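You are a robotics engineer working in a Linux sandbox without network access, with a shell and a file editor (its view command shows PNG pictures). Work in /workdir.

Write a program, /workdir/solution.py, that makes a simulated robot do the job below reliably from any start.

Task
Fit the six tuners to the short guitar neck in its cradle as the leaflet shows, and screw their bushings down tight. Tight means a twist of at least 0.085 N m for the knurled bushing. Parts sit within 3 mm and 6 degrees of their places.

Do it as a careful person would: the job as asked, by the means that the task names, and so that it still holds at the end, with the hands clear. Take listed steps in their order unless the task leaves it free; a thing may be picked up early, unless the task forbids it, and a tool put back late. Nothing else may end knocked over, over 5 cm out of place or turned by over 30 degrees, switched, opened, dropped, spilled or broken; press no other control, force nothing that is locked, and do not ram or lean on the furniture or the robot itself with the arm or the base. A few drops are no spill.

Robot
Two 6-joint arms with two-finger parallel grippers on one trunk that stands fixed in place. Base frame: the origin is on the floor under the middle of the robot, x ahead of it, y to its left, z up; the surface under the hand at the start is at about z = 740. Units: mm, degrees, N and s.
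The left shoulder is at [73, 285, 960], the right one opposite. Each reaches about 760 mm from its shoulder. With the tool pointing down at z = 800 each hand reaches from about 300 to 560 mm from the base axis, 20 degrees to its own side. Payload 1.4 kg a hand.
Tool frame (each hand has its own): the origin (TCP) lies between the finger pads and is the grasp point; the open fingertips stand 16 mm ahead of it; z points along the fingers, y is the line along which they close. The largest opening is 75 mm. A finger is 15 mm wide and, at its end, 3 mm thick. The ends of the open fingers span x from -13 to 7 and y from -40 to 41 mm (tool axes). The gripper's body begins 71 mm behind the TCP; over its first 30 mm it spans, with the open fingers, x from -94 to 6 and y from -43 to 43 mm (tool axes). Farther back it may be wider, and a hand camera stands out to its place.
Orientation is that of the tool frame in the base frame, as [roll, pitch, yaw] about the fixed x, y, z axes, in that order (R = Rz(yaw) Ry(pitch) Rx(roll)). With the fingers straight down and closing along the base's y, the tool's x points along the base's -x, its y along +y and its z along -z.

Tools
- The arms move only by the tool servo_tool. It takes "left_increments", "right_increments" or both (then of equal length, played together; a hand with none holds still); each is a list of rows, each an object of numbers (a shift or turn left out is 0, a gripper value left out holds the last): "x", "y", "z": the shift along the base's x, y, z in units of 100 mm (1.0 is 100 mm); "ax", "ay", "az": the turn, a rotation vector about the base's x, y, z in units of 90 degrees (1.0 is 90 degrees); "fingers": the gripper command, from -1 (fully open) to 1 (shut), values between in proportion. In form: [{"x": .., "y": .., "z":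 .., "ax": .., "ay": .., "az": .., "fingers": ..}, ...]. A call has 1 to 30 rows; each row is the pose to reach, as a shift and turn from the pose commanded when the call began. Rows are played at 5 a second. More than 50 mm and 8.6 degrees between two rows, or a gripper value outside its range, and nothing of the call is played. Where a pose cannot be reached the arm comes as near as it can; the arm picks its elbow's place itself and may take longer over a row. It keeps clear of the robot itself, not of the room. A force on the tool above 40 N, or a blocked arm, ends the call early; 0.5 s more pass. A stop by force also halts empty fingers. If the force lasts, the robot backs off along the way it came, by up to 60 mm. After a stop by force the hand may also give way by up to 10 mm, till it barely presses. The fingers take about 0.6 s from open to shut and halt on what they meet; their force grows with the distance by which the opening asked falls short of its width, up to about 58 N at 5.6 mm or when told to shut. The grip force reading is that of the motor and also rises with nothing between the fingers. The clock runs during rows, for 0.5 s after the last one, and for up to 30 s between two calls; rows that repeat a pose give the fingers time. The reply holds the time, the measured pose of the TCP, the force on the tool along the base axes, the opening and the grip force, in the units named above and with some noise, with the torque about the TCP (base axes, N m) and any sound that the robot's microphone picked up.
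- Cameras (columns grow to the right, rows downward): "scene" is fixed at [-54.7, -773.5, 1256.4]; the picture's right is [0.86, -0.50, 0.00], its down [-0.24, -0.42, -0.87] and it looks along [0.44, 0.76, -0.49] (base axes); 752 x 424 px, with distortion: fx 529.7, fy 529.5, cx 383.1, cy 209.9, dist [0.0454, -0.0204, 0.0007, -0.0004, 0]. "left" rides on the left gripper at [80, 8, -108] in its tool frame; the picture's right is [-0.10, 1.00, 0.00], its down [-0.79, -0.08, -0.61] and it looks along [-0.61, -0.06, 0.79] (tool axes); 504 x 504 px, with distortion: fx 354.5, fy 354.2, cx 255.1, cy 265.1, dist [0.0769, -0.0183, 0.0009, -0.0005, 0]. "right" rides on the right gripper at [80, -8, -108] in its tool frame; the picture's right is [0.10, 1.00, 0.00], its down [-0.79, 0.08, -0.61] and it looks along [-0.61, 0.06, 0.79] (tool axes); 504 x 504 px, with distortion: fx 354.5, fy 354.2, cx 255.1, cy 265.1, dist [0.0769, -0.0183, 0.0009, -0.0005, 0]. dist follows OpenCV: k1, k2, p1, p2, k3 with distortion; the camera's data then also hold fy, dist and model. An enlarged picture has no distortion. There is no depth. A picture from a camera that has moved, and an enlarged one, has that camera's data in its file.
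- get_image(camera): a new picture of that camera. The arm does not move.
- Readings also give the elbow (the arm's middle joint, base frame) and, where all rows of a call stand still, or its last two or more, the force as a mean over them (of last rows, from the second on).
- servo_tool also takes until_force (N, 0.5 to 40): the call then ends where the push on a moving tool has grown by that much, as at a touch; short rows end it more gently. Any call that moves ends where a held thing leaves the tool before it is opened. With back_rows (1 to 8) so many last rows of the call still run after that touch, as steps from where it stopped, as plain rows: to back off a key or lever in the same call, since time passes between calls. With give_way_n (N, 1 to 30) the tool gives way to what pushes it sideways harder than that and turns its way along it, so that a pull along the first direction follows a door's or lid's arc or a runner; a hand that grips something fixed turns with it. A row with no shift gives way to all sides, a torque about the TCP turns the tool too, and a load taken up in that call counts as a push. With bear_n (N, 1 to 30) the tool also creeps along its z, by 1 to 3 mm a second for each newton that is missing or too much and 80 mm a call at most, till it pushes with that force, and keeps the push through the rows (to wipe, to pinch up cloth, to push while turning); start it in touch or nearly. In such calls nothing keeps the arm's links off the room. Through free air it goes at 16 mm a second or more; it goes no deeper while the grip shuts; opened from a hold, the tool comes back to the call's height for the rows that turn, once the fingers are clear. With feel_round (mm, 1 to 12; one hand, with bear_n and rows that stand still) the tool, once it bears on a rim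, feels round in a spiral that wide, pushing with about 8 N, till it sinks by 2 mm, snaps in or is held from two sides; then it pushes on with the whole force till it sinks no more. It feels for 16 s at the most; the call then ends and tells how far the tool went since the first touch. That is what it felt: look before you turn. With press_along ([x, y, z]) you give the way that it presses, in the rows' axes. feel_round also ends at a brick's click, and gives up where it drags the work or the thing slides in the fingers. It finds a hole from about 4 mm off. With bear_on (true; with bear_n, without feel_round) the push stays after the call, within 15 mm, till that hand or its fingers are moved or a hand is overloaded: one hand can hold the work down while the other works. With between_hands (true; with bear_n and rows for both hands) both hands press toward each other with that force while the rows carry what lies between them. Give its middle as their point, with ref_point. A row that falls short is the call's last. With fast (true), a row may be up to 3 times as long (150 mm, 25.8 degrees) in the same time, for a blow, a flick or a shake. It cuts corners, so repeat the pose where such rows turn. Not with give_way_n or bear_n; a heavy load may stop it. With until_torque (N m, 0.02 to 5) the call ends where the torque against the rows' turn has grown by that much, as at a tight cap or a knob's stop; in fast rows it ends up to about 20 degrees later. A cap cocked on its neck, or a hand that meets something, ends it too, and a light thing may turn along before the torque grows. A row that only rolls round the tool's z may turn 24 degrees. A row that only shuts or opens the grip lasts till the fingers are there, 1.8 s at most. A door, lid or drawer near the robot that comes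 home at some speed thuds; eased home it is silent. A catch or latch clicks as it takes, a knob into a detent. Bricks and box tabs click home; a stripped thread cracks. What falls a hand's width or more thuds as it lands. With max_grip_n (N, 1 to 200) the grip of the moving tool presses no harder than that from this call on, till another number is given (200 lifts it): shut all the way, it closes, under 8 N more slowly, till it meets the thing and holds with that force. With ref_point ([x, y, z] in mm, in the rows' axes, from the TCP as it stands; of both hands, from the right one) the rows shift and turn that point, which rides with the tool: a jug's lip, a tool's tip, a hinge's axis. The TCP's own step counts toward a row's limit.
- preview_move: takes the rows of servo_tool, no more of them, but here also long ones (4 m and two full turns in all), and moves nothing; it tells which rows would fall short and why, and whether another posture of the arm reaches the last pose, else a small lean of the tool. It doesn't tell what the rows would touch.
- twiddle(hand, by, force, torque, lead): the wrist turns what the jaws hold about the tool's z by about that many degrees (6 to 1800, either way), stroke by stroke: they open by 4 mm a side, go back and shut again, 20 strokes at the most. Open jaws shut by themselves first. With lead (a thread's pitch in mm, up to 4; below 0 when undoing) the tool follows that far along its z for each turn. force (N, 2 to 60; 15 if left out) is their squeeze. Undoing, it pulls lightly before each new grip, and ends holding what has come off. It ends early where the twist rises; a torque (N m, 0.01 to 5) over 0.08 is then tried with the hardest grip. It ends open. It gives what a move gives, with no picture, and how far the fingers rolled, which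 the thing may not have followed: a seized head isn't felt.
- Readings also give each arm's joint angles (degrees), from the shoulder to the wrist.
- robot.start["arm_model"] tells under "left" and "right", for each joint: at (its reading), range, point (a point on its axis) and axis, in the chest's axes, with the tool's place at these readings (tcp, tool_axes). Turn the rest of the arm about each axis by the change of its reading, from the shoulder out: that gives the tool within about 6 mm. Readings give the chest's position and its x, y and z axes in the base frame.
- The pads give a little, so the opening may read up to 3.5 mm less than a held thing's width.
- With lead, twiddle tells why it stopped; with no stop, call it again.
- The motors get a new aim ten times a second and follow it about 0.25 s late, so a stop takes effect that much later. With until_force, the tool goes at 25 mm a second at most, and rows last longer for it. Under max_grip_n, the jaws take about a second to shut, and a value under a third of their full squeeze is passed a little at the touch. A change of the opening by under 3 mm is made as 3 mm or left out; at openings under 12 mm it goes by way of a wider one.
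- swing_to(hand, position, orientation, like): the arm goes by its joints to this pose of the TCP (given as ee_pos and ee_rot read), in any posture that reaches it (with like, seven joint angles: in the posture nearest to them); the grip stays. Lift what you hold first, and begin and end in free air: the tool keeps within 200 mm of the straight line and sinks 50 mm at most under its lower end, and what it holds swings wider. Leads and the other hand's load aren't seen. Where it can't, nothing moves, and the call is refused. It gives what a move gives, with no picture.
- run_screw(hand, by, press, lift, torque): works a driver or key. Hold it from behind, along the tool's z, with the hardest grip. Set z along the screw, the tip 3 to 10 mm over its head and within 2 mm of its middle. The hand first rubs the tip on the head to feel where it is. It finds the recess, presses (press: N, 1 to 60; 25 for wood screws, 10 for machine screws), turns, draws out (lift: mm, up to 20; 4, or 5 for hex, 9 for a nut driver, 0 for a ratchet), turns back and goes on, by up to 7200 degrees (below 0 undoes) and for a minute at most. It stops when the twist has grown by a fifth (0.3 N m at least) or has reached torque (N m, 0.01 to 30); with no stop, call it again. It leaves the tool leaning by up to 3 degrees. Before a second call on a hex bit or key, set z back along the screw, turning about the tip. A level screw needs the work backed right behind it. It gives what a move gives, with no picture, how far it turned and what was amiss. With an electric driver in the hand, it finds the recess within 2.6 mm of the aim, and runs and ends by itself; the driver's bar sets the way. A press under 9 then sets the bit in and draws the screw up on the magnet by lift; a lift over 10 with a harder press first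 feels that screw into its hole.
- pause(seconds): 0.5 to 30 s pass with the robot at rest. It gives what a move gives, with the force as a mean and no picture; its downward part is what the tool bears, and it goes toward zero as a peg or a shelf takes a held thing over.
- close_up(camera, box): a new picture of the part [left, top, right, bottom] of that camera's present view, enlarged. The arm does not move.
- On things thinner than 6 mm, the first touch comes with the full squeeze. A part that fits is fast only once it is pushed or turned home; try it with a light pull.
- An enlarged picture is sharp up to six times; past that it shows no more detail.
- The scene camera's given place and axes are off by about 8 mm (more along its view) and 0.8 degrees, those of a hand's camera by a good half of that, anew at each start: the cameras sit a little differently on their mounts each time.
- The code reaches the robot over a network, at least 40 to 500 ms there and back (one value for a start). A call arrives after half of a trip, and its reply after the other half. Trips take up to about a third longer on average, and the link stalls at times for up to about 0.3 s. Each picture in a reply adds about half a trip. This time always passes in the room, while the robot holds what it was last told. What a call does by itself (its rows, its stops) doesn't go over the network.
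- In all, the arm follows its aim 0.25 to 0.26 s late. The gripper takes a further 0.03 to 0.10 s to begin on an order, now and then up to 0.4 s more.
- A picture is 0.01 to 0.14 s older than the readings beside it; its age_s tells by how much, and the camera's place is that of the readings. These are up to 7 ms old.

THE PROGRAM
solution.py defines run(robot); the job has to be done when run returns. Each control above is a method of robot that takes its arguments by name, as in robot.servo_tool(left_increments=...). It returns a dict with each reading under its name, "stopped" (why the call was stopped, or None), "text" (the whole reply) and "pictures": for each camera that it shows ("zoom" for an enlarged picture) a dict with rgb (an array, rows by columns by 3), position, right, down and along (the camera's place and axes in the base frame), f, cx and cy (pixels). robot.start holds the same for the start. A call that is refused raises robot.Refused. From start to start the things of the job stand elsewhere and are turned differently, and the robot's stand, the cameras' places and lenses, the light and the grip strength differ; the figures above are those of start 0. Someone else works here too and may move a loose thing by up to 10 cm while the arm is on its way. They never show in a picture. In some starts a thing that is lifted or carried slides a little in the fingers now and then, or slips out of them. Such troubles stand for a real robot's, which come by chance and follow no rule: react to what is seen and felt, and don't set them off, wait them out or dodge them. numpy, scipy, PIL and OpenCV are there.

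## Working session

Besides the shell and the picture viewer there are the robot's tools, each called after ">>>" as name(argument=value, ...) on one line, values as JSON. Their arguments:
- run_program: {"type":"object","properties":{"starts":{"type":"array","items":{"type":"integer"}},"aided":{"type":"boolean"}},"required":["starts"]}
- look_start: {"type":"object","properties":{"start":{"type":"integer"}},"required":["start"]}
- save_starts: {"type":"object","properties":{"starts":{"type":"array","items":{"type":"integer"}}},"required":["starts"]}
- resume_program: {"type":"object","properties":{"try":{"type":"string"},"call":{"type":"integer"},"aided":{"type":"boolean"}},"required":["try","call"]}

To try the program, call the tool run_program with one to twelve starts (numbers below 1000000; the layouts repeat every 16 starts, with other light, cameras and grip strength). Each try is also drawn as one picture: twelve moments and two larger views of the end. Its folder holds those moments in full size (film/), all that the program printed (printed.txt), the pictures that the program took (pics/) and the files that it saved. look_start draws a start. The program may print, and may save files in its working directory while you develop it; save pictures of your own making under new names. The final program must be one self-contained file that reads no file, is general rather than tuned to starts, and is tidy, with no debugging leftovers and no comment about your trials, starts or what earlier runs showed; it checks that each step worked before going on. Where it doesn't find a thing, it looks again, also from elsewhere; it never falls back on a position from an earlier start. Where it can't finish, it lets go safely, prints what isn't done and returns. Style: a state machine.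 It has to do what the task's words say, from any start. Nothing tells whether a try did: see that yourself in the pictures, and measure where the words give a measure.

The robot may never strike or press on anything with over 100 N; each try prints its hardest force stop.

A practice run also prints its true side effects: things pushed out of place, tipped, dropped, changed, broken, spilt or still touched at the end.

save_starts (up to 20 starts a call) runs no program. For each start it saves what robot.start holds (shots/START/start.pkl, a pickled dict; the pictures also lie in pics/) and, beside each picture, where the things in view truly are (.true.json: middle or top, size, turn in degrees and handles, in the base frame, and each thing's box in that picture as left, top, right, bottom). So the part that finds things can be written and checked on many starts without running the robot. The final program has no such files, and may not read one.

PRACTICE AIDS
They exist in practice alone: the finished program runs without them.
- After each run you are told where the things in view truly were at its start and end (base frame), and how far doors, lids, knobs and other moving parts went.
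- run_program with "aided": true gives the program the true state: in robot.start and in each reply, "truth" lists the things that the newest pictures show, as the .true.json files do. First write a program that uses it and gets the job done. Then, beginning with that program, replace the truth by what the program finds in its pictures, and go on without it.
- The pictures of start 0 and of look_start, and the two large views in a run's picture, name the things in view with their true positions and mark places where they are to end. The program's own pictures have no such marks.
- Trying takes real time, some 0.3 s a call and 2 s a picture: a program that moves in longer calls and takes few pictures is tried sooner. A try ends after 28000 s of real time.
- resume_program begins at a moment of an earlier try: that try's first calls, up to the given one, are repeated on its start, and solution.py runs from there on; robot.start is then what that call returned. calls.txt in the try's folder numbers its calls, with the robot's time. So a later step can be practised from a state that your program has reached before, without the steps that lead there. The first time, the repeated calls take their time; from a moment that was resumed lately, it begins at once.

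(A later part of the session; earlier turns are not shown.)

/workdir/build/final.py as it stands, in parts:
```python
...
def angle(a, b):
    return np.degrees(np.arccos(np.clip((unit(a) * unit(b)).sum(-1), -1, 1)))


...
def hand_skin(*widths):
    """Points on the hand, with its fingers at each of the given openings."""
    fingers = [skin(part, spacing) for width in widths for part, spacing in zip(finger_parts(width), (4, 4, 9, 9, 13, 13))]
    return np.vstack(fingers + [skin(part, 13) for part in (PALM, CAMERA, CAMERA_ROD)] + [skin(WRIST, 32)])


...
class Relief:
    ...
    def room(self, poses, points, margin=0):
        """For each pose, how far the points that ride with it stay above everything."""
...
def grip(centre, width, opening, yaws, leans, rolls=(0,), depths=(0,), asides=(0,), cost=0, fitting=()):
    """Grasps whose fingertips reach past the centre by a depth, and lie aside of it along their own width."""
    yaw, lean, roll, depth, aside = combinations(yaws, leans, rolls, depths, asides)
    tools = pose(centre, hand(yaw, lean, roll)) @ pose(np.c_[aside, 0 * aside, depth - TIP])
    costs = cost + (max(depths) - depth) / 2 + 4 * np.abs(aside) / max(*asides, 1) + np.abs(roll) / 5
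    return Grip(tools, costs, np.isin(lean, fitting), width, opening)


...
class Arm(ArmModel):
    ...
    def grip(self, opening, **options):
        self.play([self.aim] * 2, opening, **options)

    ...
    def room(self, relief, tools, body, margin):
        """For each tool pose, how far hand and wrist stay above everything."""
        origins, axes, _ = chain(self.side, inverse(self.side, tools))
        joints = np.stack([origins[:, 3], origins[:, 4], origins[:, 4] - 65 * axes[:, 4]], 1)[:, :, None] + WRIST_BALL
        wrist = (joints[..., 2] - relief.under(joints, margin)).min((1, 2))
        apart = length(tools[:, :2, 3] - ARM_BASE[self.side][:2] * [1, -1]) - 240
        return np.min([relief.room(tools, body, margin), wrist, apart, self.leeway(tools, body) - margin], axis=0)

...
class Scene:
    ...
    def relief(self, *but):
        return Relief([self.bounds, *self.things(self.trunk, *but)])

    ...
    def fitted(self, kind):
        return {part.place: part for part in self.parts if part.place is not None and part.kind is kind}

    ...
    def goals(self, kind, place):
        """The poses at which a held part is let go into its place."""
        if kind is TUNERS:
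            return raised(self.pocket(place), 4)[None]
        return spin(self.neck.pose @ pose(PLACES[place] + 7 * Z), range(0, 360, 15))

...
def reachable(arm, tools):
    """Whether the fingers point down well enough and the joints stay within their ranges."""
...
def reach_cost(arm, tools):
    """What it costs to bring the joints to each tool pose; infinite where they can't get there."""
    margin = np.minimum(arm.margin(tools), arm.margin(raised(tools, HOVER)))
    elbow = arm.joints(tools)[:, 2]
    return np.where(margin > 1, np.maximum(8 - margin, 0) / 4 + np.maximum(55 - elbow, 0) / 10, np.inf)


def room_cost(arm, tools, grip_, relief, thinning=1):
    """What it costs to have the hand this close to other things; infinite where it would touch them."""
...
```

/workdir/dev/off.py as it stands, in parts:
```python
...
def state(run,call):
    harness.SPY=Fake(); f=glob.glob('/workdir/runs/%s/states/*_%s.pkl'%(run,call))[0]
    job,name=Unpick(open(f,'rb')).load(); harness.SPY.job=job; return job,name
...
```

>>> run_program(starts=[1,2,3,4,5,6,8,9,10,11,13,14], aided=true)

```text
start 1: the program ran to its end; ended at 974 s after 535 calls; force stops 0; side effects: none; picture: runs/047_start1/film.png
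truly, at the start (base frame, mm): short guitar neck middle [478.0, 216.0, 753.0], turned -91.0 degrees; sealed tuner middle [272.0, -192.0, 769.0], turned 171.0 degrees; sealed tuner middle [189.0, 12.0, 760.0], turned 29.0 degrees; sealed tuner middle [337.0, -210.0, 769.0], turned 180.0 degrees; sealed tuner middle [398.0, -228.0, 769.0], turned 106.0 degrees; sealed tuner middle [287.0, -312.0, 760.0], turned 85.0 degrees; sealed tuner middle [499.0, -135.0, 760.0], turned 16.0 degrees; knurled bushing middle [204.0, -252.0, 746.0], turned -144.0 degrees; knurled bushing middle [465.0, -302.0, 746.0], turned 110.0 degrees; knurled bushing middle [340.0, -163.0, 755.0], turned -79.0 degrees; knurled bushing middle [423.0, -161.0, 755.0], turned -30.0 degrees; knurled bushing middle [393.0, -74.0, 746.0], turned 38.0 degrees; knurled bushing middle [521.0, -220.0, 746.0], turned 137.0 degrees; red plug middle [419.0, -550.0, 746.0], turned 90.0 degrees; neck cradle middle [317.0, 220.0, 765.0], turned -90.0 degrees; red patch lead middle [439.0, -467.0, 743.0]
truly, at the end (base frame, mm): short guitar neck middle [318.0, 212.0, 790.0], turned -90.0 degrees; sealed tuner middle [278.0, 37.0, 785.0], turned 90.0 degrees; sealed tuner middle [356.0, 37.0, 785.0], turned -90.0 degrees; sealed tuner middle [356.0, -47.0, 785.0], turned -89.0 degrees; sealed tuner middle [278.0, -46.0, 786.0], turned 86.0 degrees; sealed tuner middle [278.0, -5.0, 785.0], turned 90.0 degrees; sealed tuner middle [356.0, -5.0, 785.0], turned -90.0 degrees; knurled bushing middle [293.0, -5.0, 798.0], turned 168.0 degrees; knurled bushing middle [293.0, 37.0, 798.0], turned 122.0 degrees; knurled bushing middle [341.0, -5.0, 798.0], turned -63.0 degrees; knurled bushing middle [341.0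, 37.0, 798.0], turned 120.0 degrees; knurled bushing middle [293.0, -47.0, 792.0], turned 17.0 degrees; knurled bushing middle [341.0, -47.0, 798.0], turned -119.0 degrees; tuner board middle [357.0, -185.0, 749.0], turned -90.0 degrees; neck cradle middle [317.0, 220.0, 765.0], turned -90.0 degrees; tuner leaflet middle [683.0, 40.0, 873.0], turned -104.0 degrees
[535 t=974 real=2067 pics=192]

start 2: the program ran to its end; ended at 1086 s after 665 calls; force stops 0; side effects: none; picture: runs/047_start2/film.png
truly, at the start (base frame, mm): short guitar neck middle [571.0, 246.0, 753.0], turned -90.0 degrees; sealed tuner middle [328.0, 1.0, 760.0], turned -58.0 degrees; sealed tuner middle [499.0, 8.0, 760.0], turned 18.0 degrees; sealed tuner middle [430.0, -171.0, 769.0], turned -51.0 degrees; sealed tuner middle [477.0, -160.0, 769.0], turned -180.0 degrees; sealed tuner middle [434.0, -239.0, 760.0], turned 115.0 degrees; sealed tuner middle [628.0, -175.0, 760.0], turned 150.0 degrees; knurled bushing middle [480.0, -290.0, 746.0], turned 42.0 degrees; knurled bushing middle [531.0, -143.0, 755.0], turned 155.0 degrees; knurled bushing middle [447.0, -100.0, 755.0], turned -135.0 degrees; knurled bushing middle [483.0, -77.0, 755.0], turned -129.0 degrees; knurled bushing middle [526.0, -80.0, 755.0], turned 157.0 degrees; knurled bushing middle [620.0, -96.0, 746.0], turned -178.0 degrees; neck cradle middle [417.0, 270.0, 765.0], turned -90.0 degrees; red plug middle [519.0, -500.0, 746.0], turned 90.0 degrees; red patch lead middle [539.0, -416.0, 743.0]
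truly, at the end (base frame, mm): short guitar neck middle [417.0, 262.0, 790.0], turned -90.0 degrees; sealed tuner middle [378.0, 87.0, 785.0], turned 90.0 degrees; sealed tuner middle [456.0, 44.0, 786.0], turned -94.0 degrees; sealed tuner middle [456.0, 3.0, 785.0], turned -91.0 degrees; sealed tuner middle [378.0, 45.0, 785.0], turned 90.0 degrees; sealed tuner middle [378.0, 3.0, 785.0], turned 90.0 degrees; sealed tuner middle [456.0, 87.0, 785.0], turned -91.0 degrees; knurled bushing middle [393.0, 3.0, 798.0], turned 29.0 degrees; knurled bushing middle [393.0, 45.0, 798.0], turned -177.0 degrees; knurled bushing middle [441.0, 45.0, 792.0], turned 131.0 degrees; knurled bushing middle [441.0, 3.0, 798.0], turned -130.0 degrees; knurled bushing middle [393.0, 87.0, 798.0], turned -173.0 degrees; knurled bushing middle [441.0, 87.0, 798.0], turned -40.0 degrees; tuner board middle [457.0, -135.0, 749.0], turned -90.0 degrees; neck cradle middle [417.0, 270.0, 765.0], turned -90.0 degrees; tuner leaflet middle [769.0, 153.0, 873.0], turned -99.0 degrees
Trouble in CARRY: the bushing can't be brought on as it lies in the fingers
Trouble in CARRY: the bushing can't be brought on as it lies in the fingers
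Trouble in CARRY: the bushing can't be brought on as it lies in the fingers
[665 t=1086 real=2337 pics=225]

start 3: the program ran to its end; ended at 1140 s after 553 calls; force stops 0; side effects: none; picture: runs/047_start3/film.png
truly, at the start (base frame, mm): short guitar neck middle [459.0, 227.0, 753.0], turned -91.0 degrees; sealed tuner middle [196.0, -18.0, 760.0], turned 94.0 degrees; sealed tuner middle [355.0, -365.0, 760.0], turned 50.0 degrees; sealed tuner middle [337.0, -210.0, 769.0], turned 180.0 degrees; sealed tuner middle [377.0, -210.0, 769.0], turned 180.0 degrees; sealed tuner middle [239.0, -285.0, 760.0], turned -14.0 degrees; sealed tuner middle [518.0, -203.0, 760.0], turned 48.0 degrees; knurled bushing middle [183.0, -213.0, 746.0], turned -38.0 degrees; knurled bushing middle [588.0, -266.0, 746.0], turned 62.0 degrees; knurled bushing middle [353.0, -103.0, 746.0], turned 69.0 degrees; knurled bushing middle [388.0, -73.0, 746.0], turned -33.0 degrees; knurled bushing middle [391.0, -112.0, 746.0], turned 27.0 degrees; knurled bushing middle [524.0, -108.0, 746.0], turned -66.0 degrees; tuner board middle [357.0, -185.0, 749.0], turned -90.0 degrees; neck cradle middle [317.0, 220.0, 765.0], turned -90.0 degrees; red patch lead middle [439.0, -467.0, 743.0]
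truly, at the end (base frame, mm): short guitar neck middle [317.0, 213.0, 790.0], turned -90.0 degrees; sealed tuner middle [278.0, -5.0, 785.0], turned 90.0 degrees; sealed tuner middle [278.0, -47.0, 785.0], turned 90.0 degrees; sealed tuner middle [356.0, -47.0, 785.0], turned -90.0 degrees; sealed tuner middle [356.0, -6.0, 786.0], turned -94.0 degrees; sealed tuner middle [356.0, 37.0, 785.0], turned -90.0 degrees; sealed tuner middle [278.0, 37.0, 785.0], turned 90.0 degrees; knurled bushing middle [293.0, -5.0, 798.0], turned -100.0 degrees; knurled bushing middle [293.0, 37.0, 798.0], turned 46.0 degrees; knurled bushing middle [293.0, -47.0, 798.0], turned 87.0 degrees; knurled bushing middle [341.0, -47.0, 798.0], turned -17.0 degrees; knurled bushing middle [341.0, -4.0, 792.0], turned 7.0 degrees; knurled bushing middle [341.0, 37.0, 798.0], turned 10.0 degrees; tuner board middle [357.0, -185.0, 749.0], turned -90.0 degrees; neck cradle middle [317.0, 220.0, 765.0], turned -90.0 degrees; red plug middle [419.0, -550.0, 746.0], turned 90.0 degrees
[553 t=1139 real=2404 pics=209]

start 4: the program ran to its end; ended at 621 s after 314 calls; force stops 0; side effects: none; picture: runs/047_start4/film.png
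truly, at the start (base frame, mm): short guitar neck middle [473.0, 210.0, 753.0], turned -95.0 degrees; sealed tuner middle [298.0, -286.0, 749.0], turned 47.0 degrees; sealed tuner middle [199.0, -193.0, 760.0], turned -3.0 degrees; sealed tuner middle [337.0, -210.0, 769.0], turned -180.0 degrees; sealed tuner middle [377.0, -210.0, 769.0], turned -180.0 degrees; sealed tuner middle [348.0, -293.0, 760.0], turned 38.0 degrees; sealed tuner middle [442.0, -146.0, 769.0], turned 128.0 degrees; knurled bushing middle [241.0, 76.0, 746.0], turned 135.0 degrees; knurled bushing middle [603.0, -213.0, 746.0], turned 156.0 degrees; knurled bushing middle [337.0, -149.0, 755.0], turned 90.0 degrees; knurled bushing middle [368.0, -110.0, 746.0], turned 100.0 degrees; knurled bushing middle [368.0, -152.0, 755.0], turned -157.0 degrees; knurled bushing middle [532.0, -130.0, 746.0], turned 79.0 degrees; red plug middle [419.0, -550.0, 746.0], turned 90.0 degrees; red patch lead middle [439.0, -466.0, 743.0]; neck cradle middle [317.0, 220.0, 765.0], turned -90.0 degrees
truly, at the end (base frame, mm): short guitar neck middle [473.0, 210.0, 753.0], turned -95.0 degrees; sealed tuner middle [298.0, -286.0, 749.0], turned 47.0 degrees; sealed tuner middle [278.0, 37.0, 785.0], turned 90.0 degrees; sealed tuner middle [356.0, -47.0, 785.0], turned -90.0 degrees; sealed tuner middle [355.0, -5.0, 785.0], turned -90.0 degrees; sealed tuner middle [278.0, -47.0, 785.0], turned 90.0 degrees; sealed tuner middle [278.0, -5.0, 785.0], turned 90.0 degrees; knurled bushing middle [241.0, 76.0, 746.0], turned 135.0 degrees; knurled bushing middle [603.0, -213.0, 746.0], turned 156.0 degrees; knurled bushing middle [337.0, -149.0, 755.0], turned 90.0 degrees; knurled bushing middle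 [368.0, -110.0, 746.0], turned 100.0 degrees; knurled bushing middle [368.0, -152.0, 755.0], turned -157.0 degrees; knurled bushing middle [532.0, -130.0, 746.0], turned 79.0 degrees; tuner board middle [357.0, -185.0, 749.0], turned -90.0 degrees; neck cradle middle [317.0, 220.0, 765.0], turned -90.0 degrees; tuner leaflet middle [706.0, 94.0, 873.0], turned -100.0 degrees
Trouble in FETCH: there is no way to take a tuner
Trouble in FETCH: there is no way to take a tuner
Trouble in FETCH: there is no way to take a tuner
Trouble in FETCH: there is no way to take a tuner
Trouble in FETCH: there is no way to take a tuner
Trouble in FETCH: there is no way to take a tuner
[314 t=621 real=1610 pics=135]

start 5: the program ran to its end; ended at 799 s after 398 calls; force stops 0; side effects: none; picture: runs/047_start5/film.png
truly, at the start (base frame, mm): short guitar neck middle [569.0, 258.0, 753.0], turned -84.0 degrees; sealed tuner middle [393.0, -269.0, 760.0], turned -50.0 degrees; sealed tuner middle [300.0, 1.0, 760.0], turned 115.0 degrees; sealed tuner middle [437.0, -160.0, 769.0], turned -180.0 degrees; sealed tuner middle [477.0, -160.0, 769.0], turned -180.0 degrees; sealed tuner middle [376.0, -171.0, 769.0], turned -81.0 degrees; sealed tuner middle [602.0, -109.0, 762.0], turned -141.0 degrees; knurled bushing middle [315.0, 229.0, 746.0], turned 96.0 degrees; knurled bushing middle [708.0, -85.0, 746.0], turned 16.0 degrees; knurled bushing middle [465.0, -50.0, 746.0], turned -29.0 degrees; knurled bushing middle [428.0, -106.0, 755.0], turned -134.0 degrees; knurled bushing middle [504.0, -96.0, 755.0], turned 169.0 degrees; knurled bushing middle [614.0, -162.0, 746.0], turned -65.0 degrees; neck cradle middle [417.0, 270.0, 765.0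], turned -90.0 degrees; red plug middle [519.0, -500.0, 746.0], turned 90.0 degrees; red patch lead middle [539.0, -417.0, 743.0]
truly, at the end (base frame, mm): short guitar neck middle [570.0, 255.0, 753.0], turned -84.0 degrees; sealed tuner middle [456.0, 3.0, 785.0], turned -91.0 degrees; sealed tuner middle [378.0, 45.0, 785.0], turned 91.0 degrees; sealed tuner middle [456.0, 87.0, 785.0], turned -91.0 degrees; sealed tuner middle [378.0, 3.0, 785.0], turned 91.0 degrees; sealed tuner middle [456.0, 45.0, 785.0], turned -91.0 degrees; sealed tuner middle [378.0, 87.0, 785.0], turned 91.0 degrees; knurled bushing middle [315.0, 229.0, 746.0], turned 96.0 degrees; knurled bushing middle [708.0, -85.0, 746.0], turned 16.0 degrees; knurled bushing middle [465.0, -50.0, 746.0], turned -29.0 degrees; knurled bushing middle [357.0, -117.0, 755.0], turned -132.0 degrees; knurled bushing middle [504.0, -96.0, 755.0], turned 169.0 degrees; knurled bushing middle [614.0, -162.0, 746.0], turned -65.0 degrees; tuner board middle [457.0, -135.0, 749.0], turned -90.0 degrees; neck cradle middle [417.0, 270.0, 765.0], turned -90.0 degrees; tuner leaflet middle [788.0, 164.0, 873.0], turned -97.0 degrees
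Trouble in CARRY: the tuner can't be brought on as it lies in the fingers
Trouble in CARRY: the tuner can't be brought on as it lies in the fingers
Trouble in SEAT_TUNER: the tuner has slid in the fingers
Trouble in FETCH: there is no way to take a tuner
Trouble in FETCH: there is no way to take a tuner
Trouble in FETCH: there is no way to take a tuner
[398 t=799 real=1685 pics=159]

start 6: the program ran to its end; ended at 1552 s after 726 calls; force stops 0; side effects: none; picture: runs/047_start6/film.png
truly, at the start (base frame, mm): short guitar neck middle [529.0, 351.0, 753.0], turned -89.0 degrees; sealed tuner middle [380.0, -188.0, 760.0], turned 0.0 degrees; sealed tuner middle [501.0, -220.0, 760.0], turned -54.0 degrees; sealed tuner middle [437.0, -110.0, 769.0], turned -180.0 degrees; sealed tuner middle [477.0, -110.0, 769.0], turned -180.0 degrees; sealed tuner middle [292.0, -34.0, 760.0], turned 164.0 degrees; sealed tuner middle [579.0, -97.0, 769.0], turned -4.0 degrees; knurled bushing middle [314.0, 131.0, 746.0], turned 90.0 degrees; knurled bushing middle [623.0, 30.0, 746.0], turned -147.0 degrees; knurled bushing middle [525.0, 14.0, 746.0], turned 43.0 degrees; knurled bushing middle [477.0, -49.0, 755.0], turned 90.0 degrees; knurled bushing middle [517.0, -49.0, 755.0], turned 90.0 degrees; knurled bushing middle [607.0, -25.0, 746.0], turned -175.0 degrees; neck cradle middle [417.0, 320.0, 765.0], turned -90.0 degrees; red plug middle [519.0, -450.0, 746.0], turned 90.0 degrees; red patch lead middle [539.0, -366.0, 743.0]
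truly, at the end (base frame, mm): short guitar neck middle [418.0, 312.0, 790.0], turned -90.0 degrees; sealed tuner middle [378.0, 54.0, 785.0], turned 91.0 degrees; sealed tuner middle [456.0, 53.0, 785.0], turned -91.0 degrees; sealed tuner middle [456.0, 95.0, 785.0], turned -90.0 degrees; sealed tuner middle [378.0, 95.0, 785.0], turned 90.0 degrees; sealed tuner middle [456.0, 137.0, 785.0], turned -90.0 degrees; sealed tuner middle [378.0, 137.0, 785.0], turned 90.0 degrees; knurled bushing middle [393.0, 54.0, 798.0], turned 90.0 degrees; knurled bushing middle [441.0, 137.0, 798.0], turned -28.0 degrees; knurled bushing middle [441.0, 53.0, 798.0], turned 90.0 degrees; knurled bushing middle [393.0, 95.0, 798.0], turned -45.0 degrees; knurled bushing middle [441.0, 95.0, 798.0], turned -16.0 degrees; knurled bushing middle [612.0, -29.0, 746.0], turned -165.0 degrees; tuner board middle [459.0, -84.0, 749.0], turned -90.0 degrees; tuner leaflet middle [757.0, 203.0, 873.0], turned -90.0 degrees; red patch lead middle [539.0, -366.0, 743.0]
truly, parts that move: shipping box right side turns from 90 (shut) to 0 (open) degrees: 0 at the start, 0 to 0 on the way, 0 at the end
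Trouble in CARRY: the bushing can't be brought on as it lies in the fingers
Trouble in CARRY: the bushing can't be brought on as it lies in the fingers
Trouble in CARRY: the bushing can't be brought on as it lies in the fingers
Trouble in FETCH: the jaws closed on 7 mm instead of 13
Trouble in FETCH: the jaws closed on 7 mm instead of 13
Trouble in FETCH: there is no way to take a bushing
[726 t=1546 real=3086 pics=322]

start 8: the program ran to its end; ended at 956 s after 550 calls; force stops 0; side effects: none; picture: runs/047_start8/film.png
truly, at the start (base frame, mm): short guitar neck middle [523.0, 279.0, 753.0], turned -96.0 degrees; sealed tuner middle [238.0, -4.0, 760.0], turned 7.0 degrees; sealed tuner middle [350.0, -266.0, 760.0], turned 27.0 degrees; sealed tuner middle [387.0, -160.0, 769.0], turned 180.0 degrees; sealed tuner middle [424.0, -161.0, 769.0], turned 1.0 degrees; sealed tuner middle [543.0, -242.0, 760.0], turned 177.0 degrees; sealed tuner middle [573.0, -101.0, 760.0], turned -137.0 degrees; knurled bushing middle [292.0, 38.0, 746.0], turned -161.0 degrees; knurled bushing middle [234.0, -142.0, 746.0], turned 26.0 degrees; knurled bushing middle [408.0, -56.0, 746.0], turned 122.0 degrees; knurled bushing middle [459.0, -107.0, 755.0], turned 142.0 degrees; knurled bushing middle [378.0, -108.0, 755.0], turned -79.0 degrees; knurled bushing middle [506.0, -56.0, 746.0], turned -77.0 degrees; neck cradle middle [367.0, 270.0, 765.0], turned -90.0 degrees; red plug middle [469.0, -500.0, 746.0], turned 90.0 degrees; red patch lead middle [489.0, -417.0, 743.0]
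truly, at the end (base frame, mm): short guitar neck middle [367.0, 262.0, 790.0], turned -90.0 degrees; sealed tuner middle [328.0, 87.0, 785.0], turned 91.0 degrees; sealed tuner middle [328.0, 45.0, 785.0], turned 91.0 degrees; sealed tuner middle [406.0, 44.0, 786.0], turned -94.0 degrees; sealed tuner middle [328.0, 3.0, 785.0], turned 90.0 degrees; sealed tuner middle [406.0, 3.0, 785.0], turned -91.0 degrees; sealed tuner middle [406.0, 87.0, 785.0], turned -90.0 degrees; knurled bushing middle [343.0, 45.0, 798.0], turned -148.0 degrees; knurled bushing middle [343.0, 3.0, 798.0], turned 103.0 degrees; knurled bushing middle [391.0, 3.0, 798.0], turned 166.0 degrees; knurled bushing middle [343.0, 87.0, 798.0], turned -127.0 degrees; knurled bushing middle [391.0, 45.0, 792.0], turned -19.0 degrees; knurled bushing middle [391.0, 87.0, 798.0], turned -46.0 degrees; tuner board middle [407.0, -135.0, 749.0], turned -90.0 degrees; neck cradle middle [367.0, 270.0, 765.0], turned -90.0 degrees; tuner leaflet middle [719.0, 145.0, 873.0], turned -90.0 degrees
Trouble in FETCH: the fingers met something on their way down
Trouble in CARRY: the bushing can't be brought on as it lies in the fingers
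Trouble in CARRY: the bushing can't be brought on as it lies in the fingers
Trouble in CARRY: the bushing can't be brought on as it lies in the fingers
[550 t=956 real=2072 pics=199]

start 9: the program ran to its end; ended at 853 s after 558 calls; force stops 0; side effects: tn bush0 is still touched; picture: runs/047_start9/film.png
truly, at the start (base frame, mm): short guitar neck middle [491.0, 256.0, 753.0], turned -93.0 degrees; sealed tuner middle [683.0, -214.0, 760.0], turned -46.0 degrees; sealed tuner middle [359.0, -314.0, 760.0], turned -124.0 degrees; sealed tuner middle [387.0, -210.0, 769.0], turned 180.0 degrees; sealed tuner middle [455.0, -199.0, 769.0], turned -76.0 degrees; sealed tuner middle [243.0, -233.0, 760.0], turned -97.0 degrees; sealed tuner middle [570.0, -195.0, 760.0], turned 55.0 degrees; knurled bushing middle [580.0, -85.0, 746.0], turned 118.0 degrees; knurled bushing middle [569.0, -5.0, 746.0], turned 122.0 degrees; knurled bushing middle [446.0, -137.0, 755.0], turned -135.0 degrees; knurled bushing middle [455.0, -87.0, 746.0], turned -87.0 degrees; knurled bushing middle [423.0, -97.0, 746.0], turned -135.0 degrees; knurled bushing middle [492.0, -138.0, 755.0], turned -21.0 degrees; neck cradle middle [367.0, 220.0, 765.0], turned -90.0 degrees; red plug middle [469.0, -550.0, 746.0], turned 90.0 degrees; tuner board middle [407.0, -185.0, 749.0], turned -90.0 degrees
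truly, at the end (base frame, mm): short guitar neck middle [367.0, 211.0, 790.0], turned -90.0 degrees; sealed tuner middle [328.0, -5.0, 785.0], turned 89.0 degrees; sealed tuner middle [406.0, 37.0, 785.0], turned -90.0 degrees; sealed tuner middle [406.0, -47.0, 785.0], turned -90.0 degrees; sealed tuner middle [406.0, -5.0, 785.0], turned -90.0 degrees; sealed tuner middle [328.0, -47.0, 785.0], turned 89.0 degrees; sealed tuner middle [328.0, 37.0, 785.0], turned 90.0 degrees; knurled bushing middle [563.0, -101.0, 852.0], turned 118.0 degrees; knurled bushing middle [343.0, -5.0, 798.0], turned 16.0 degrees; knurled bushing middle [391.0, -47.0, 798.0], turned -135.0 degrees; knurled bushing middle [391.0, -5.0, 798.0], turned -59.0 degrees; knurled bushing middle [343.0, -47.0, 798.0], turned -120.0 degrees; knurled bushing middle [391.0, 37.0, 798.0], turned -33.0 degrees; tuner board middle [407.0, -185.0, 749.0], turned -90.0 degrees; tuner leaflet middle [751.0, 95.0, 873.0], turned -85.0 degrees; carton middle [367.0, 710.0, 750.0], turned 0.0 degrees
Trouble in CARRY: the bushing can't be brought on as it lies in the fingers
Trouble in CARRY: the bushing can't be brought on as it lies in the fingers
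Trouble in CARRY: the bushing can't be brought on as it lies in the fingers
Trouble in CARRY: the bushing can't be brought on as it lies in the fingers
Trouble in CARRY: the bushing can't be brought on as it lies in the fingers
Trouble in CARRY: the bushing can't be brought on as it lies in the fingers
[558 t=853 real=1911 pics=225]

start 10: the program ran to its end; ended at 1325 s after 587 calls; force stops 0; side effects: tn bush2 is still touched; picture: runs/047_start10/film.png
truly, at the start (base frame, mm): short guitar neck middle [469.0, 261.0, 753.0], turned -90.0 degrees; sealed tuner middle [284.0, -257.0, 760.0], turned 161.0 degrees; sealed tuner middle [432.0, -309.0, 760.0], turned 85.0 degrees; sealed tuner middle [337.0, -160.0, 769.0], turned -180.0 degrees; sealed tuner middle [377.0, -160.0, 769.0], turned -180.0 degrees; sealed tuner middle [542.0, 31.0, 760.0], turned -166.0 degrees; sealed tuner middle [496.0, -64.0, 760.0], turned 88.0 degrees; knurled bushing middle [226.0, -34.0, 746.0], turned 10.0 degrees; knurled bushing middle [437.0, -203.0, 747.0], turned 73.0 degrees; knurled bushing middle [332.0, -46.0, 747.0], turned -126.0 degrees; knurled bushing middle [399.0, -47.0, 746.0], turned 79.0 degrees; knurled bushing middle [408.0, -128.0, 755.0], turned 175.0 degrees; knurled bushing middle [513.0, -125.0, 746.0], turned 8.0 degrees; tuner board middle [357.0, -135.0, 749.0], turned -90.0 degrees; neck cradle middle [317.0, 270.0, 765.0], turned -90.0 degrees; red patch lead middle [439.0, -416.0, 743.0]
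truly, at the end (base frame, mm): short guitar neck middle [317.0, 262.0, 790.0], turned -90.0 degrees; sealed tuner middle [278.0, 45.0, 785.0], turned 90.0 degrees; sealed tuner middle [278.0, 3.0, 785.0], turned 91.0 degrees; sealed tuner middle [278.0, 86.0, 785.0], turned 90.0 degrees; sealed tuner middle [356.0, 3.0, 785.0], turned -91.0 degrees; sealed tuner middle [356.0, 45.0, 785.0], turned -89.0 degrees; sealed tuner middle [356.0, 87.0, 785.0], turned -90.0 degrees; knurled bushing middle [293.0, 45.0, 798.0], turned 43.0 degrees; knurled bushing middle [437.0, -203.0, 747.0], turned 73.0 degrees; knurled bushing middle [483.0, 49.0, 859.0], turned -164.0 degrees; knurled bushing middle [341.0, 45.0, 798.0], turned 78.0 degrees; knurled bushing middle [341.0, 3.0, 798.0], turned 162.0 degrees; knurled bushing middle [293.0, 3.0, 798.0], turned 75.0 degrees; tuner leaflet middle [705.0, 159.0, 873.0], turned -80.0 degrees; tuner board middle [357.0, -135.0, 749.0], turned -90.0 degrees; neck cradle middle [317.0, 270.0, 765.0], turned -90.0 degrees
  return _methods._mean(a, axis=axis, dtype=dtype,
  ret = ret.dtype.type(ret / rcount)
Trouble in FETCH: the fingers met something on their way down
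Trouble in CARRY: the bushing can't be brought on as it lies in the fingers
Trouble in CARRY: the bushing can't be brought on as it lies in the fingers
Trouble in CARRY: the bushing can't be brought on as it lies in the fingers
Trouble in CARRY: the bushing can't be brought on as it lies in the fingers
Trouble in CARRY: the bushing can't be brought on as it lies in the fingers
[587 t=1324 real=2628 pics=254]

start 11: the program ran to its end; ended at 933 s after 542 calls; force stops 0; side effects: none; picture: runs/047_start11/film.png
truly, at the start (base frame, mm): short guitar neck middle [573.0, 121.0, 753.0], turned -90.0 degrees; sealed tuner middle [586.0, -416.0, 760.0], turned -143.0 degrees; sealed tuner middle [307.0, -165.0, 760.0], turned -109.0 degrees; sealed tuner middle [437.0, -310.0, 769.0], turned 180.0 degrees; sealed tuner middle [477.0, -310.0, 769.0], turned 180.0 degrees; sealed tuner middle [431.0, -426.0, 760.0], turned -79.0 degrees; sealed tuner middle [591.0, -323.0, 763.0], turned 165.0 degrees; knurled bushing middle [450.0, -466.0, 746.0], turned 153.0 degrees; knurled bushing middle [315.0, -101.0, 746.0], turned -145.0 degrees; knurled bushing middle [424.0, -218.0, 747.0], turned -58.0 degrees; knurled bushing middle [477.0, -249.0, 755.0], turned 90.0 degrees; knurled bushing middle [517.0, -249.0, 755.0], turned 90.0 degrees; knurled bushing middle [613.0, -221.0, 746.0], turned 170.0 degrees; neck cradle middle [417.0, 120.0, 765.0], turned -90.0 degrees; tuner board middle [457.0, -285.0, 749.0], turned -90.0 degrees; red patch lead middle [539.0, -567.0, 743.0]
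truly, at the end (base frame, mm): short guitar neck middle [417.0, 112.0, 790.0], turned -90.0 degrees; sealed tuner middle [378.0, -147.0, 785.0], turned 89.0 degrees; sealed tuner middle [378.0, -105.0, 785.0], turned 90.0 degrees; sealed tuner middle [456.0, -105.0, 785.0], turned -90.0 degrees; sealed tuner middle [456.0, -63.0, 785.0], turned -89.0 degrees; sealed tuner middle [456.0, -147.0, 785.0], turned -90.0 degrees; sealed tuner middle [378.0, -63.0, 785.0], turned 90.0 degrees; knurled bushing middle [441.0, -147.0, 798.0], turned 121.0 degrees; knurled bushing middle [441.0, -105.0, 798.0], turned 169.0 degrees; knurled bushing middle [424.0, -218.0, 747.0], turned -59.0 degrees; knurled bushing middle [441.0, -63.0, 798.0], turned 120.0 degrees; knurled bushing middle [393.0, -63.0, 798.0], turned 135.0 degrees; knurled bushing middle [393.0, -105.0, 798.0], turned 2.0 degrees; neck cradle middle [417.0, 120.0, 765.0], turned -90.0 degrees; tuner board middle [457.0, -285.0, 749.0], turned -90.0 degrees; carton middle [417.0, 610.0, 750.0], turned 0.0 degrees
truly, parts that move: shipping box right front ear turns from 90 (shut) to 0 (open) degrees: -0 at the start, -0 to -0 on the way, -0 at the end
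Trouble in FETCH: there is no way to take a bushing
Trouble in FETCH: there is no way to take a bushing
Trouble in FETCH: there is no way to take a bushing
Trouble in FETCH: there is no way to take a bushing
Trouble in FETCH: there is no way to take a bushing
Trouble in FETCH: there is no way to take a bushing
[542 t=933 real=2248 pics=224]

start 13: the program ran to its end; ended at 942 s after 533 calls; force stops 0; side effects: none; picture: runs/047_start13/film.png
truly, at the start (base frame, mm): short guitar neck middle [566.0, 180.0, 753.0], turned -97.0 degrees; sealed tuner middle [367.0, -169.0, 769.0], turned 37.0 degrees; sealed tuner middle [708.0, -308.0, 760.0], turned 125.0 degrees; sealed tuner middle [437.0, -260.0, 769.0], turned 180.0 degrees; sealed tuner middle [498.0, -284.0, 769.0], turned 72.0 degrees; sealed tuner middle [328.0, -80.0, 760.0], turned 35.0 degrees; sealed tuner middle [631.0, -204.0, 760.0], turned -63.0 degrees; knurled bushing middle [759.0, -302.0, 746.0], turned -97.0 degrees; knurled bushing middle [293.0, -283.0, 746.0], turned -34.0 degrees; knurled bushing middle [492.0, -236.0, 755.0], turned -32.0 degrees; knurled bushing middle [456.0, -154.0, 746.0], turned -42.0 degrees; knurled bushing middle [517.0, -144.0, 746.0], turned -85.0 degrees; knurled bushing middle [606.0, -253.0, 746.0], turned -61.0 degrees; neck cradle middle [417.0, 170.0, 765.0], turned -90.0 degrees; red plug middle [519.0, -600.0, 746.0], turned 90.0 degrees; red patch lead middle [539.0, -517.0, 743.0]
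truly, at the end (base frame, mm): short guitar neck middle [416.0, 163.0, 790.0], turned -90.0 degrees; sealed tuner middle [378.0, -55.0, 785.0], turned 90.0 degrees; sealed tuner middle [456.0, -54.0, 785.0], turned -90.0 degrees; sealed tuner middle [378.0, -96.0, 785.0], turned 90.0 degrees; sealed tuner middle [378.0, -13.0, 785.0], turned 91.0 degrees; sealed tuner middle [456.0, -96.0, 785.0], turned -90.0 degrees; sealed tuner middle [456.0, -13.0, 785.0], turned -91.0 degrees; knurled bushing middle [770.0, -295.0, 747.0], turned -63.0 degrees; knurled bushing middle [393.0, -55.0, 798.0], turned -77.0 degrees; knurled bushing middle [393.0, -96.0, 798.0], turned -75.0 degrees; knurled bushing middle [441.0, -54.0, 798.0], turned -27.0 degrees; knurled bushing middle [441.0, -12.0, 798.0], turned -72.0 degrees; knurled bushing middle [441.0, -96.0, 798.0], turned -1.0 degrees; tuner board middle [457.0, -235.0, 749.0], turned -90.0 degrees; neck cradle middle [417.0, 170.0, 765.0], turned -90.0 degrees; carton middle [417.0, 660.0, 750.0], turned 0.0 degrees
truly, parts that move: shipping box right front ear turns from 90 (shut) to 0 (open) degrees: -0 at the start, -0 to -0 on the way, -0 at the end
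Trouble in CARRY: the bushing can't be brought on as it lies in the fingers
Trouble in CARRY: the bushing can't be brought on as it lies in the fingers
Trouble in CARRY: the bushing can't be brought on as it lies in the fingers
Trouble in FETCH: the jaws closed on 0 mm instead of 13
Trouble in FETCH: there is no way to take a bushing
Trouble in FETCH: there is no way to take a bushing
[533 t=942 real=2094 pics=219]

start 14: the program ran to its end; ended at 1079 s after 573 calls; force stops 0; side effects: none; picture: runs/047_start14/film.png
truly, at the start (base frame, mm): short guitar neck middle [602.0, 124.0, 753.0], turned -92.0 degrees; sealed tuner middle [291.0, -230.0, 760.0], turned -25.0 degrees; sealed tuner middle [461.0, -450.0, 760.0], turned -71.0 degrees; sealed tuner middle [437.0, -310.0, 769.0], turned 180.0 degrees; sealed tuner middle [477.0, -310.0, 769.0], turned 180.0 degrees; sealed tuner middle [716.0, -376.0, 760.0], turned -59.0 degrees; sealed tuner middle [557.0, -310.0, 769.0], turned 180.0 degrees; knurled bushing middle [527.0, -135.0, 746.0], turned -127.0 degrees; knurled bushing middle [388.0, -396.0, 746.0], turned -159.0 degrees; knurled bushing middle [437.0, -249.0, 755.0], turned 90.0 degrees; knurled bushing middle [466.0, -209.0, 746.0], turned -150.0 degrees; knurled bushing middle [510.0, -197.0, 746.0], turned -87.0 degrees; knurled bushing middle [608.0, -308.0, 746.0], turned -103.0 degrees; neck cradle middle [417.0, 120.0, 765.0], turned -90.0 degrees; tuner board middle [457.0, -285.0, 749.0], turned -90.0 degrees
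truly, at the end (base frame, mm): short guitar neck middle [417.0, 112.0, 790.0], turned -90.0 degrees; sealed tuner middle [378.0, -63.0, 785.0], turned 90.0 degrees; sealed tuner middle [456.0, -147.0, 785.0], turned -90.0 degrees; sealed tuner middle [456.0, -105.0, 785.0], turned -90.0 degrees; sealed tuner middle [456.0, -64.0, 786.0], turned -95.0 degrees; sealed tuner middle [379.0, -147.0, 785.0], turned 90.0 degrees; sealed tuner middle [378.0, -105.0, 785.0], turned 90.0 degrees; knurled bushing middle [393.0, -105.0, 798.0], turned 37.0 degrees; knurled bushing middle [441.0, -147.0, 798.0], turned -175.0 degrees; knurled bushing middle [394.0, -147.0, 798.0], turned 90.0 degrees; knurled bushing middle [441.0, -105.0, 798.0], turned -120.0 degrees; knurled bushing middle [441.0, -63.0, 792.0], turned -75.0 degrees; knurled bushing middle [393.0, -63.0, 798.0], turned -120.0 degrees; neck cradle middle [417.0, 120.0, 765.0], turned -90.0 degrees; tuner board middle [457.0, -285.0, 749.0], turned -90.0 degrees; carton middle [417.0, 610.0, 750.0], turned 0.0 degrees
truly, parts that move: shipping box right front ear turns from 90 (shut) to 0 (open) degrees: -0 at the start, -0 to -0 on the way, -0 at the end
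Trouble in FETCH: the fingers met something on their way down
[573 t=1079 real=2335 pics=214]
```

```bash
cd /workdir; for s in 2 8 9; do echo "#### $s"; grep -B7 -m2 "PRINT Trouble in CARRY" runs/047_start$s/log.txt | grep -v "local\|examine" | cut -c1-230; done
```

```text
#### 2
  stock v200 right parts 12 dropped []
  sight True v201 B0.92 [620.1 -96.1 739.3] t1.3 b0 moved [-0.5 -0.3  1.8] | bush[620, -96, 746] y-178 t0
  take cost 9.9 right w 13 [615.3 -93.6 759.2] t154.2 b-49 q [  29.   81.   31.   55.   21. -110.]
  track BUSHING True v202 B0.93 [621.8 -95.6 739.5] t1.4 b0 moved [ 1.7  0.4  0.2 -0.   0.1  0. ]
  took w12.5 [515 t=812 real=1774 pics=203]
== CARRY [515 t=812 real=1774 pics=203]
  hold v203 B0.89 w12.5 offset [-3.9  1.9 22.2] change [ 0.1  0.6  0.2  0.3 -2.4  0.4] at [617.8 -99.2 803.4] t3.1 b0 | bush[616, -100, 808] y-180 t7
PRINT Trouble in CARRY: the bushing can't be brought on as it lies in the fingers
== RECOVER [516 t=812 real=1775 pics=204]
== CARRY [517 t=815 real=1779 pics=204]
  hold v204 B0.88 w12.5 offset [-4.2  1.9 22.2] change [-0.3  0.   0.  -0.1 -1.2  0. ] at [ 611.3 -103.9  849.2] t4.3 b0 | bush[610, -105, 853] y-180 t7
PRINT Trouble in CARRY: the bushing can't be brought on as it lies in the fingers
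#### 8
  stock v179 left parts 12 dropped []
  sight True v180 B0.92 [293.6  38.9 739.4] t1.0 b3 moved [-0.1 -0.3  0.3] | bush[292, 38, 746] y-161 t0
  take cost 7.2 left w 13 [292.2  35.8 760.2] t165.1 b16 q [-63.  38. 109.  40. -12. 101.]
  track BUSHING True v181 B0.90 [294.2  39.3 739.5] t0.9 b3 moved [ 0.6  0.4  0.1 -0.2 -0.   0. ]
  took w13.5 [457 t=767 real=1624 pics=182]
== CARRY [457 t=767 real=1624 pics=182]
  hold v182 B0.91 w13.5 offset [-1.2  1.5 19.5] change [-1.  -0.2 -0.8  0.   1.  -0.1] at [299.2  30.2 806. ] t1.4 b3 | bush[298, 30, 812] y-161 t1
PRINT Trouble in CARRY: the bushing can't be brought on as it lies in the fingers
== RECOVER [458 t=767 real=1626 pics=183]
== CARRY [459 t=770 real=1628 pics=183]
  hold v183 B0.91 w13.5 offset [-1.1  1.5 19.4] change [ 0.1 -0.  -0.1  0.2  0.2 -0.1] at [302.4  24.2 850.7] t1.7 b3 | bush[302, 24, 857] y-161 t1
PRINT Trouble in CARRY: the bushing can't be brought on as it lies in the fingers
#### 9
  stock v193 left parts 12 dropped []
  sight True v194 B0.92 [573.6  -4.6 742. ] t0.6 b2 moved [-0.5 -0.   0.6] | bush[569, -5, 746] y122 t0
  take cost 5.9 left w 13 [571.8  -0.8 760.4] t157.5 b-92 q [ -24.   65.   62.   32.   15. -114.]
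  track BUSHING True v195 B0.93 [571.7  -6.3 742. ] t0.4 b2 moved [-1.8 -1.8 -0.1  0.1 -0.1  0. ]
  took w12.9 [490 t=743 real=1704 pics=196]
== CARRY [490 t=743 real=1704 pics=196]
  hold v196 B0.91 w12.9 offset [-3.8  1.7 20.6] change [-0.1  1.   0.7  1.  -0.3  0.3] at [561.8  -7.4 802.1] t0.5 b2 | bush[560, -5, 805] y122 t3
PRINT Trouble in CARRY: the bushing can't be brought on as it lies in the fingers
== RECOVER [491 t=743 real=1705 pics=197]
== CARRY [492 t=745 real=1707 pics=197]
  hold v197 B0.91 w12.9 offset [-3.6  1.7 20.5] change [ 0.2 -0.  -0.1  0.3  0.5  0.1] at [556.5  -9.9 848.5] t1.2 b1 | bush[555, -7, 851] y122 t4
PRINT Trouble in CARRY: the bushing can't be brought on as it lies in the fingers
```

```bash
cd /workdir/dev; cat > y1.py <<'E'
from off import *
np.set_printoptions(linewidth=200,suppress=True,precision=1)
for run,call in (('047_start2',517),('047_start8',459),('047_start9',492)):
    j,n=state(run,call); h=j.hold; R=j.route; grasp=inv(h.offset)
    print(run,'places',j.places,'stages',len(R.stages),'grasp z',grasp[2,:3].round(2),'fit angle',angle(grasp[2,:3],h.grip.tools[h.grip.fitting,2,:3]).min())
    tools=R.goals@grasp; rel=j.scene.relief(h.thing); ok=reachable(h.arm,tools)
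    print(' reachable',ok.sum(),'of',len(ok)); print(' reach',reach_cost(h.arm,tools[ok])); print(' room',room_cost(h.arm,tools[ok],h.grip,rel))
    body=hand_skin(h.grip.width+1,h.grip.opening); print(' least',h.arm.room(rel,tools[ok],body,2))
    rel=j.scene.relief(h.thing,*j.scene.fitted(TUNERS).values());print(' least',h.arm.room(rel,tools[ok],body,2))
E
python3 y1.py; cd ..; grep -h "^  hold" runs/047_start*/log.txt | grep " B0" | sed 's/.*offset \[\([^]]*\)\].*/\1/' | awk '{s+=$2;n++} END{print s/n,n}'; for s in 1 2 3 5 6 8 9 10 11 13 14; do grep -h "^  hold" runs/047_start$s/log.txt | grep " B0" | sed 's/.*offset \[\([^]]*\)\].*/\1/' | awk '{printf "%s ",$2} END{print ""}' | cut -c1-200; done
```

```text
047_start2 places [0] stages 0 grasp z [ 0.5 -0.2 -0.9] fit angle 9.604403674170307
 reachable 3 of 24
 reach [0.1 1.  inf]
 room [2.1 2.3 1.8]
 least [5.4 7.1 9.8]
 least [5.4 7.1 9.8]
047_start8 places [4] stages 0 grasp z [ 0.2 -0.2 -1. ] fit angle 9.897907799200551
 reachable 17 of 24
 reach [0.4 0.  0.  0.  0.  0.3 0.5 0.2 0.  0.  0.  0.  0.  0.  0.  0.  0. ]
 room [3. 3. 3. 3. 3. 3. 3. 3. 3. 3. 3. 3. 3. 3. 3. 3. 3.]
 least [8.9 8.9 8.9 8.9 8.9 8.9 8.9 8.9 8.9 8.9 8.9 8.9 8.9 8.9 8.9 8.9 8.9]
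 least [8.9 8.9 8.9 8.9 8.9 8.9 8.9 8.9 8.9 8.9 8.9 8.9 8.9 8.9 8.9 8.9 8.9]
047_start9 places [3, 4] stages 0 grasp z [ 0.3 -0.1 -0.9] fit angle 8.788120300114691
 reachable 25 of 48
 reach [0.  0.  0.  0.3 inf inf inf inf 0.  0.  0.  0.  0.  0.  0.  0.  0.1 inf inf 1.1 0.  0.  0.  0.  0.2]
 room [3.  3.  3.  3.  3.  3.  2.9 2.9 3.  3.  3.  3.  3.  3.  3.  3.  3.  3.  3.  3.  3.  3.  3.  3.  3. ]
 least [9.8 9.8 9.8 7.4 9.8 9.8 9.8 9.8 9.8 9.8 9.8 9.8 9.8 9.8 9.8 9.8 9.3 6.7 9.8 9.8 9.8 9.8 9.8 7.6 9.8]
 least [9.8 9.8 9.8 9.8 9.8 9.8 9.8 9.8 9.8 9.8 9.8 9.8 9.8 9.8 9.8 9.8 9.3 6.7 9.8 9.8 9.8 9.8 9.8 9.8 9.8]
-0.0167213 305
0.1 0. 0. 0. -0.1 -0.1 -0.1 -0.2 -0.1 -0.1 -0.2 -0.2 -0.2 -0.3 -0.3 -0.1 -0.1 -0.1 -0.1 -0. -0.1 -0.1 -0. -0. -0.1 -0.1 -0.1 -0.1 -0.1 -0.1 
-0.1 -0.1 -0. -0. -0. -0.1 -0.1 -0. -0.1 0.1 0.1 0.1 0.1 0.2 0. -0. -0. 0. 0. 0. 0.1 0.1 0.2 0.1 0.1 0. -0. 0.1 0. 0.1 -0.1 -0.1 1.9 1.9 2. -0. -0.1 -0.1 -0.1 
-0.3 -0.3 -0.2 -0.2 -0.2 -0.2 -0.1 0. -0.1 -0.1 -0. -0.2 -0.2 -0.2 -0.2 -0.1 -0.1 -0. -0. -0.2 -0.2 -0.2 -0.2 -0. -0. -0. -0.1 

0.1 0. 0. 0. -0. -0.1 -0.2 0. 0. 0.1 0.1 0.1 0.2 0.2 0.1 0. 0.1 0. -0.2 -0.2 -0.2 -0.2 -0.1 -0.3 -0.2 -0.2 -0.3 -0.3 -0.2 -0.3 -0.3 -0.3 -0.3 -0.3 -1.3 -1.3 -1.3 -0.1 -0. -0. 0. 
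-0.1 -0. -0.1 -0.1 -0.1 -0.1 -0.1 -0.1 0.1 0.1 0.1 0.1 -0.1 -0. -0. -0. -0.2 -0.2 -0.2 -0.2 1.5 1.5 1.4 0. -0. -0. -0.1 
-0.1 -0.1 -0.1 -0.1 -0.1 -0.1 -0.2 -0.1 -0.1 -0.1 -0.2 -0.1 -0.2 -0.2 -0.2 -0.2 -0.2 0. 0. 0. 0.1 0.1 -0. -0. -0.1 -0.2 -0.1 -0.1 -0.2 -0.2 -0.3 1.7 1.7 1.6 0.1 0.2 0.1 0.1 1.5 1.4 1.4 
-0. -0. -0.1 -0.1 -0. -0.1 -0.1 -0.1 0. -0. -0. 0. 0.2 0.2 0.2 0.2 1.5 1.4 1.4 -0.1 -0.1 
-0.1 -0.1 -0.1 -0.1 -0.1 -0.1 -0.1 -0.1 -0.2 -0.2 -0.2 -0.2 -0.1 -0.1 -0.1 -0. -0. -0. -0. 0.1 0.1 0.1 0.1 
-0.1 -0.2 -0.2 -0.2 -0.2 -0.3 -0.3 -0.1 -0.1 -0. 0. -0.1 -0. -0. -0. -0. -0. 0. -0. -0.1 -0.1 0. -0. 0. -0. -1.8 -1.7 -1.7 -0.1 -0.1 -0.1 -0.1 
-0.1 -0.2 -0.2 -0.2 -0.1 -0.1 -0. -0.1 -0. -0.1 -0.1 -0.1 -0.1 -0.1 -0.1 -0.1 -0. -0.1 -0.1 -0.1 -0. -0.1 -0.1 -0.1 
```

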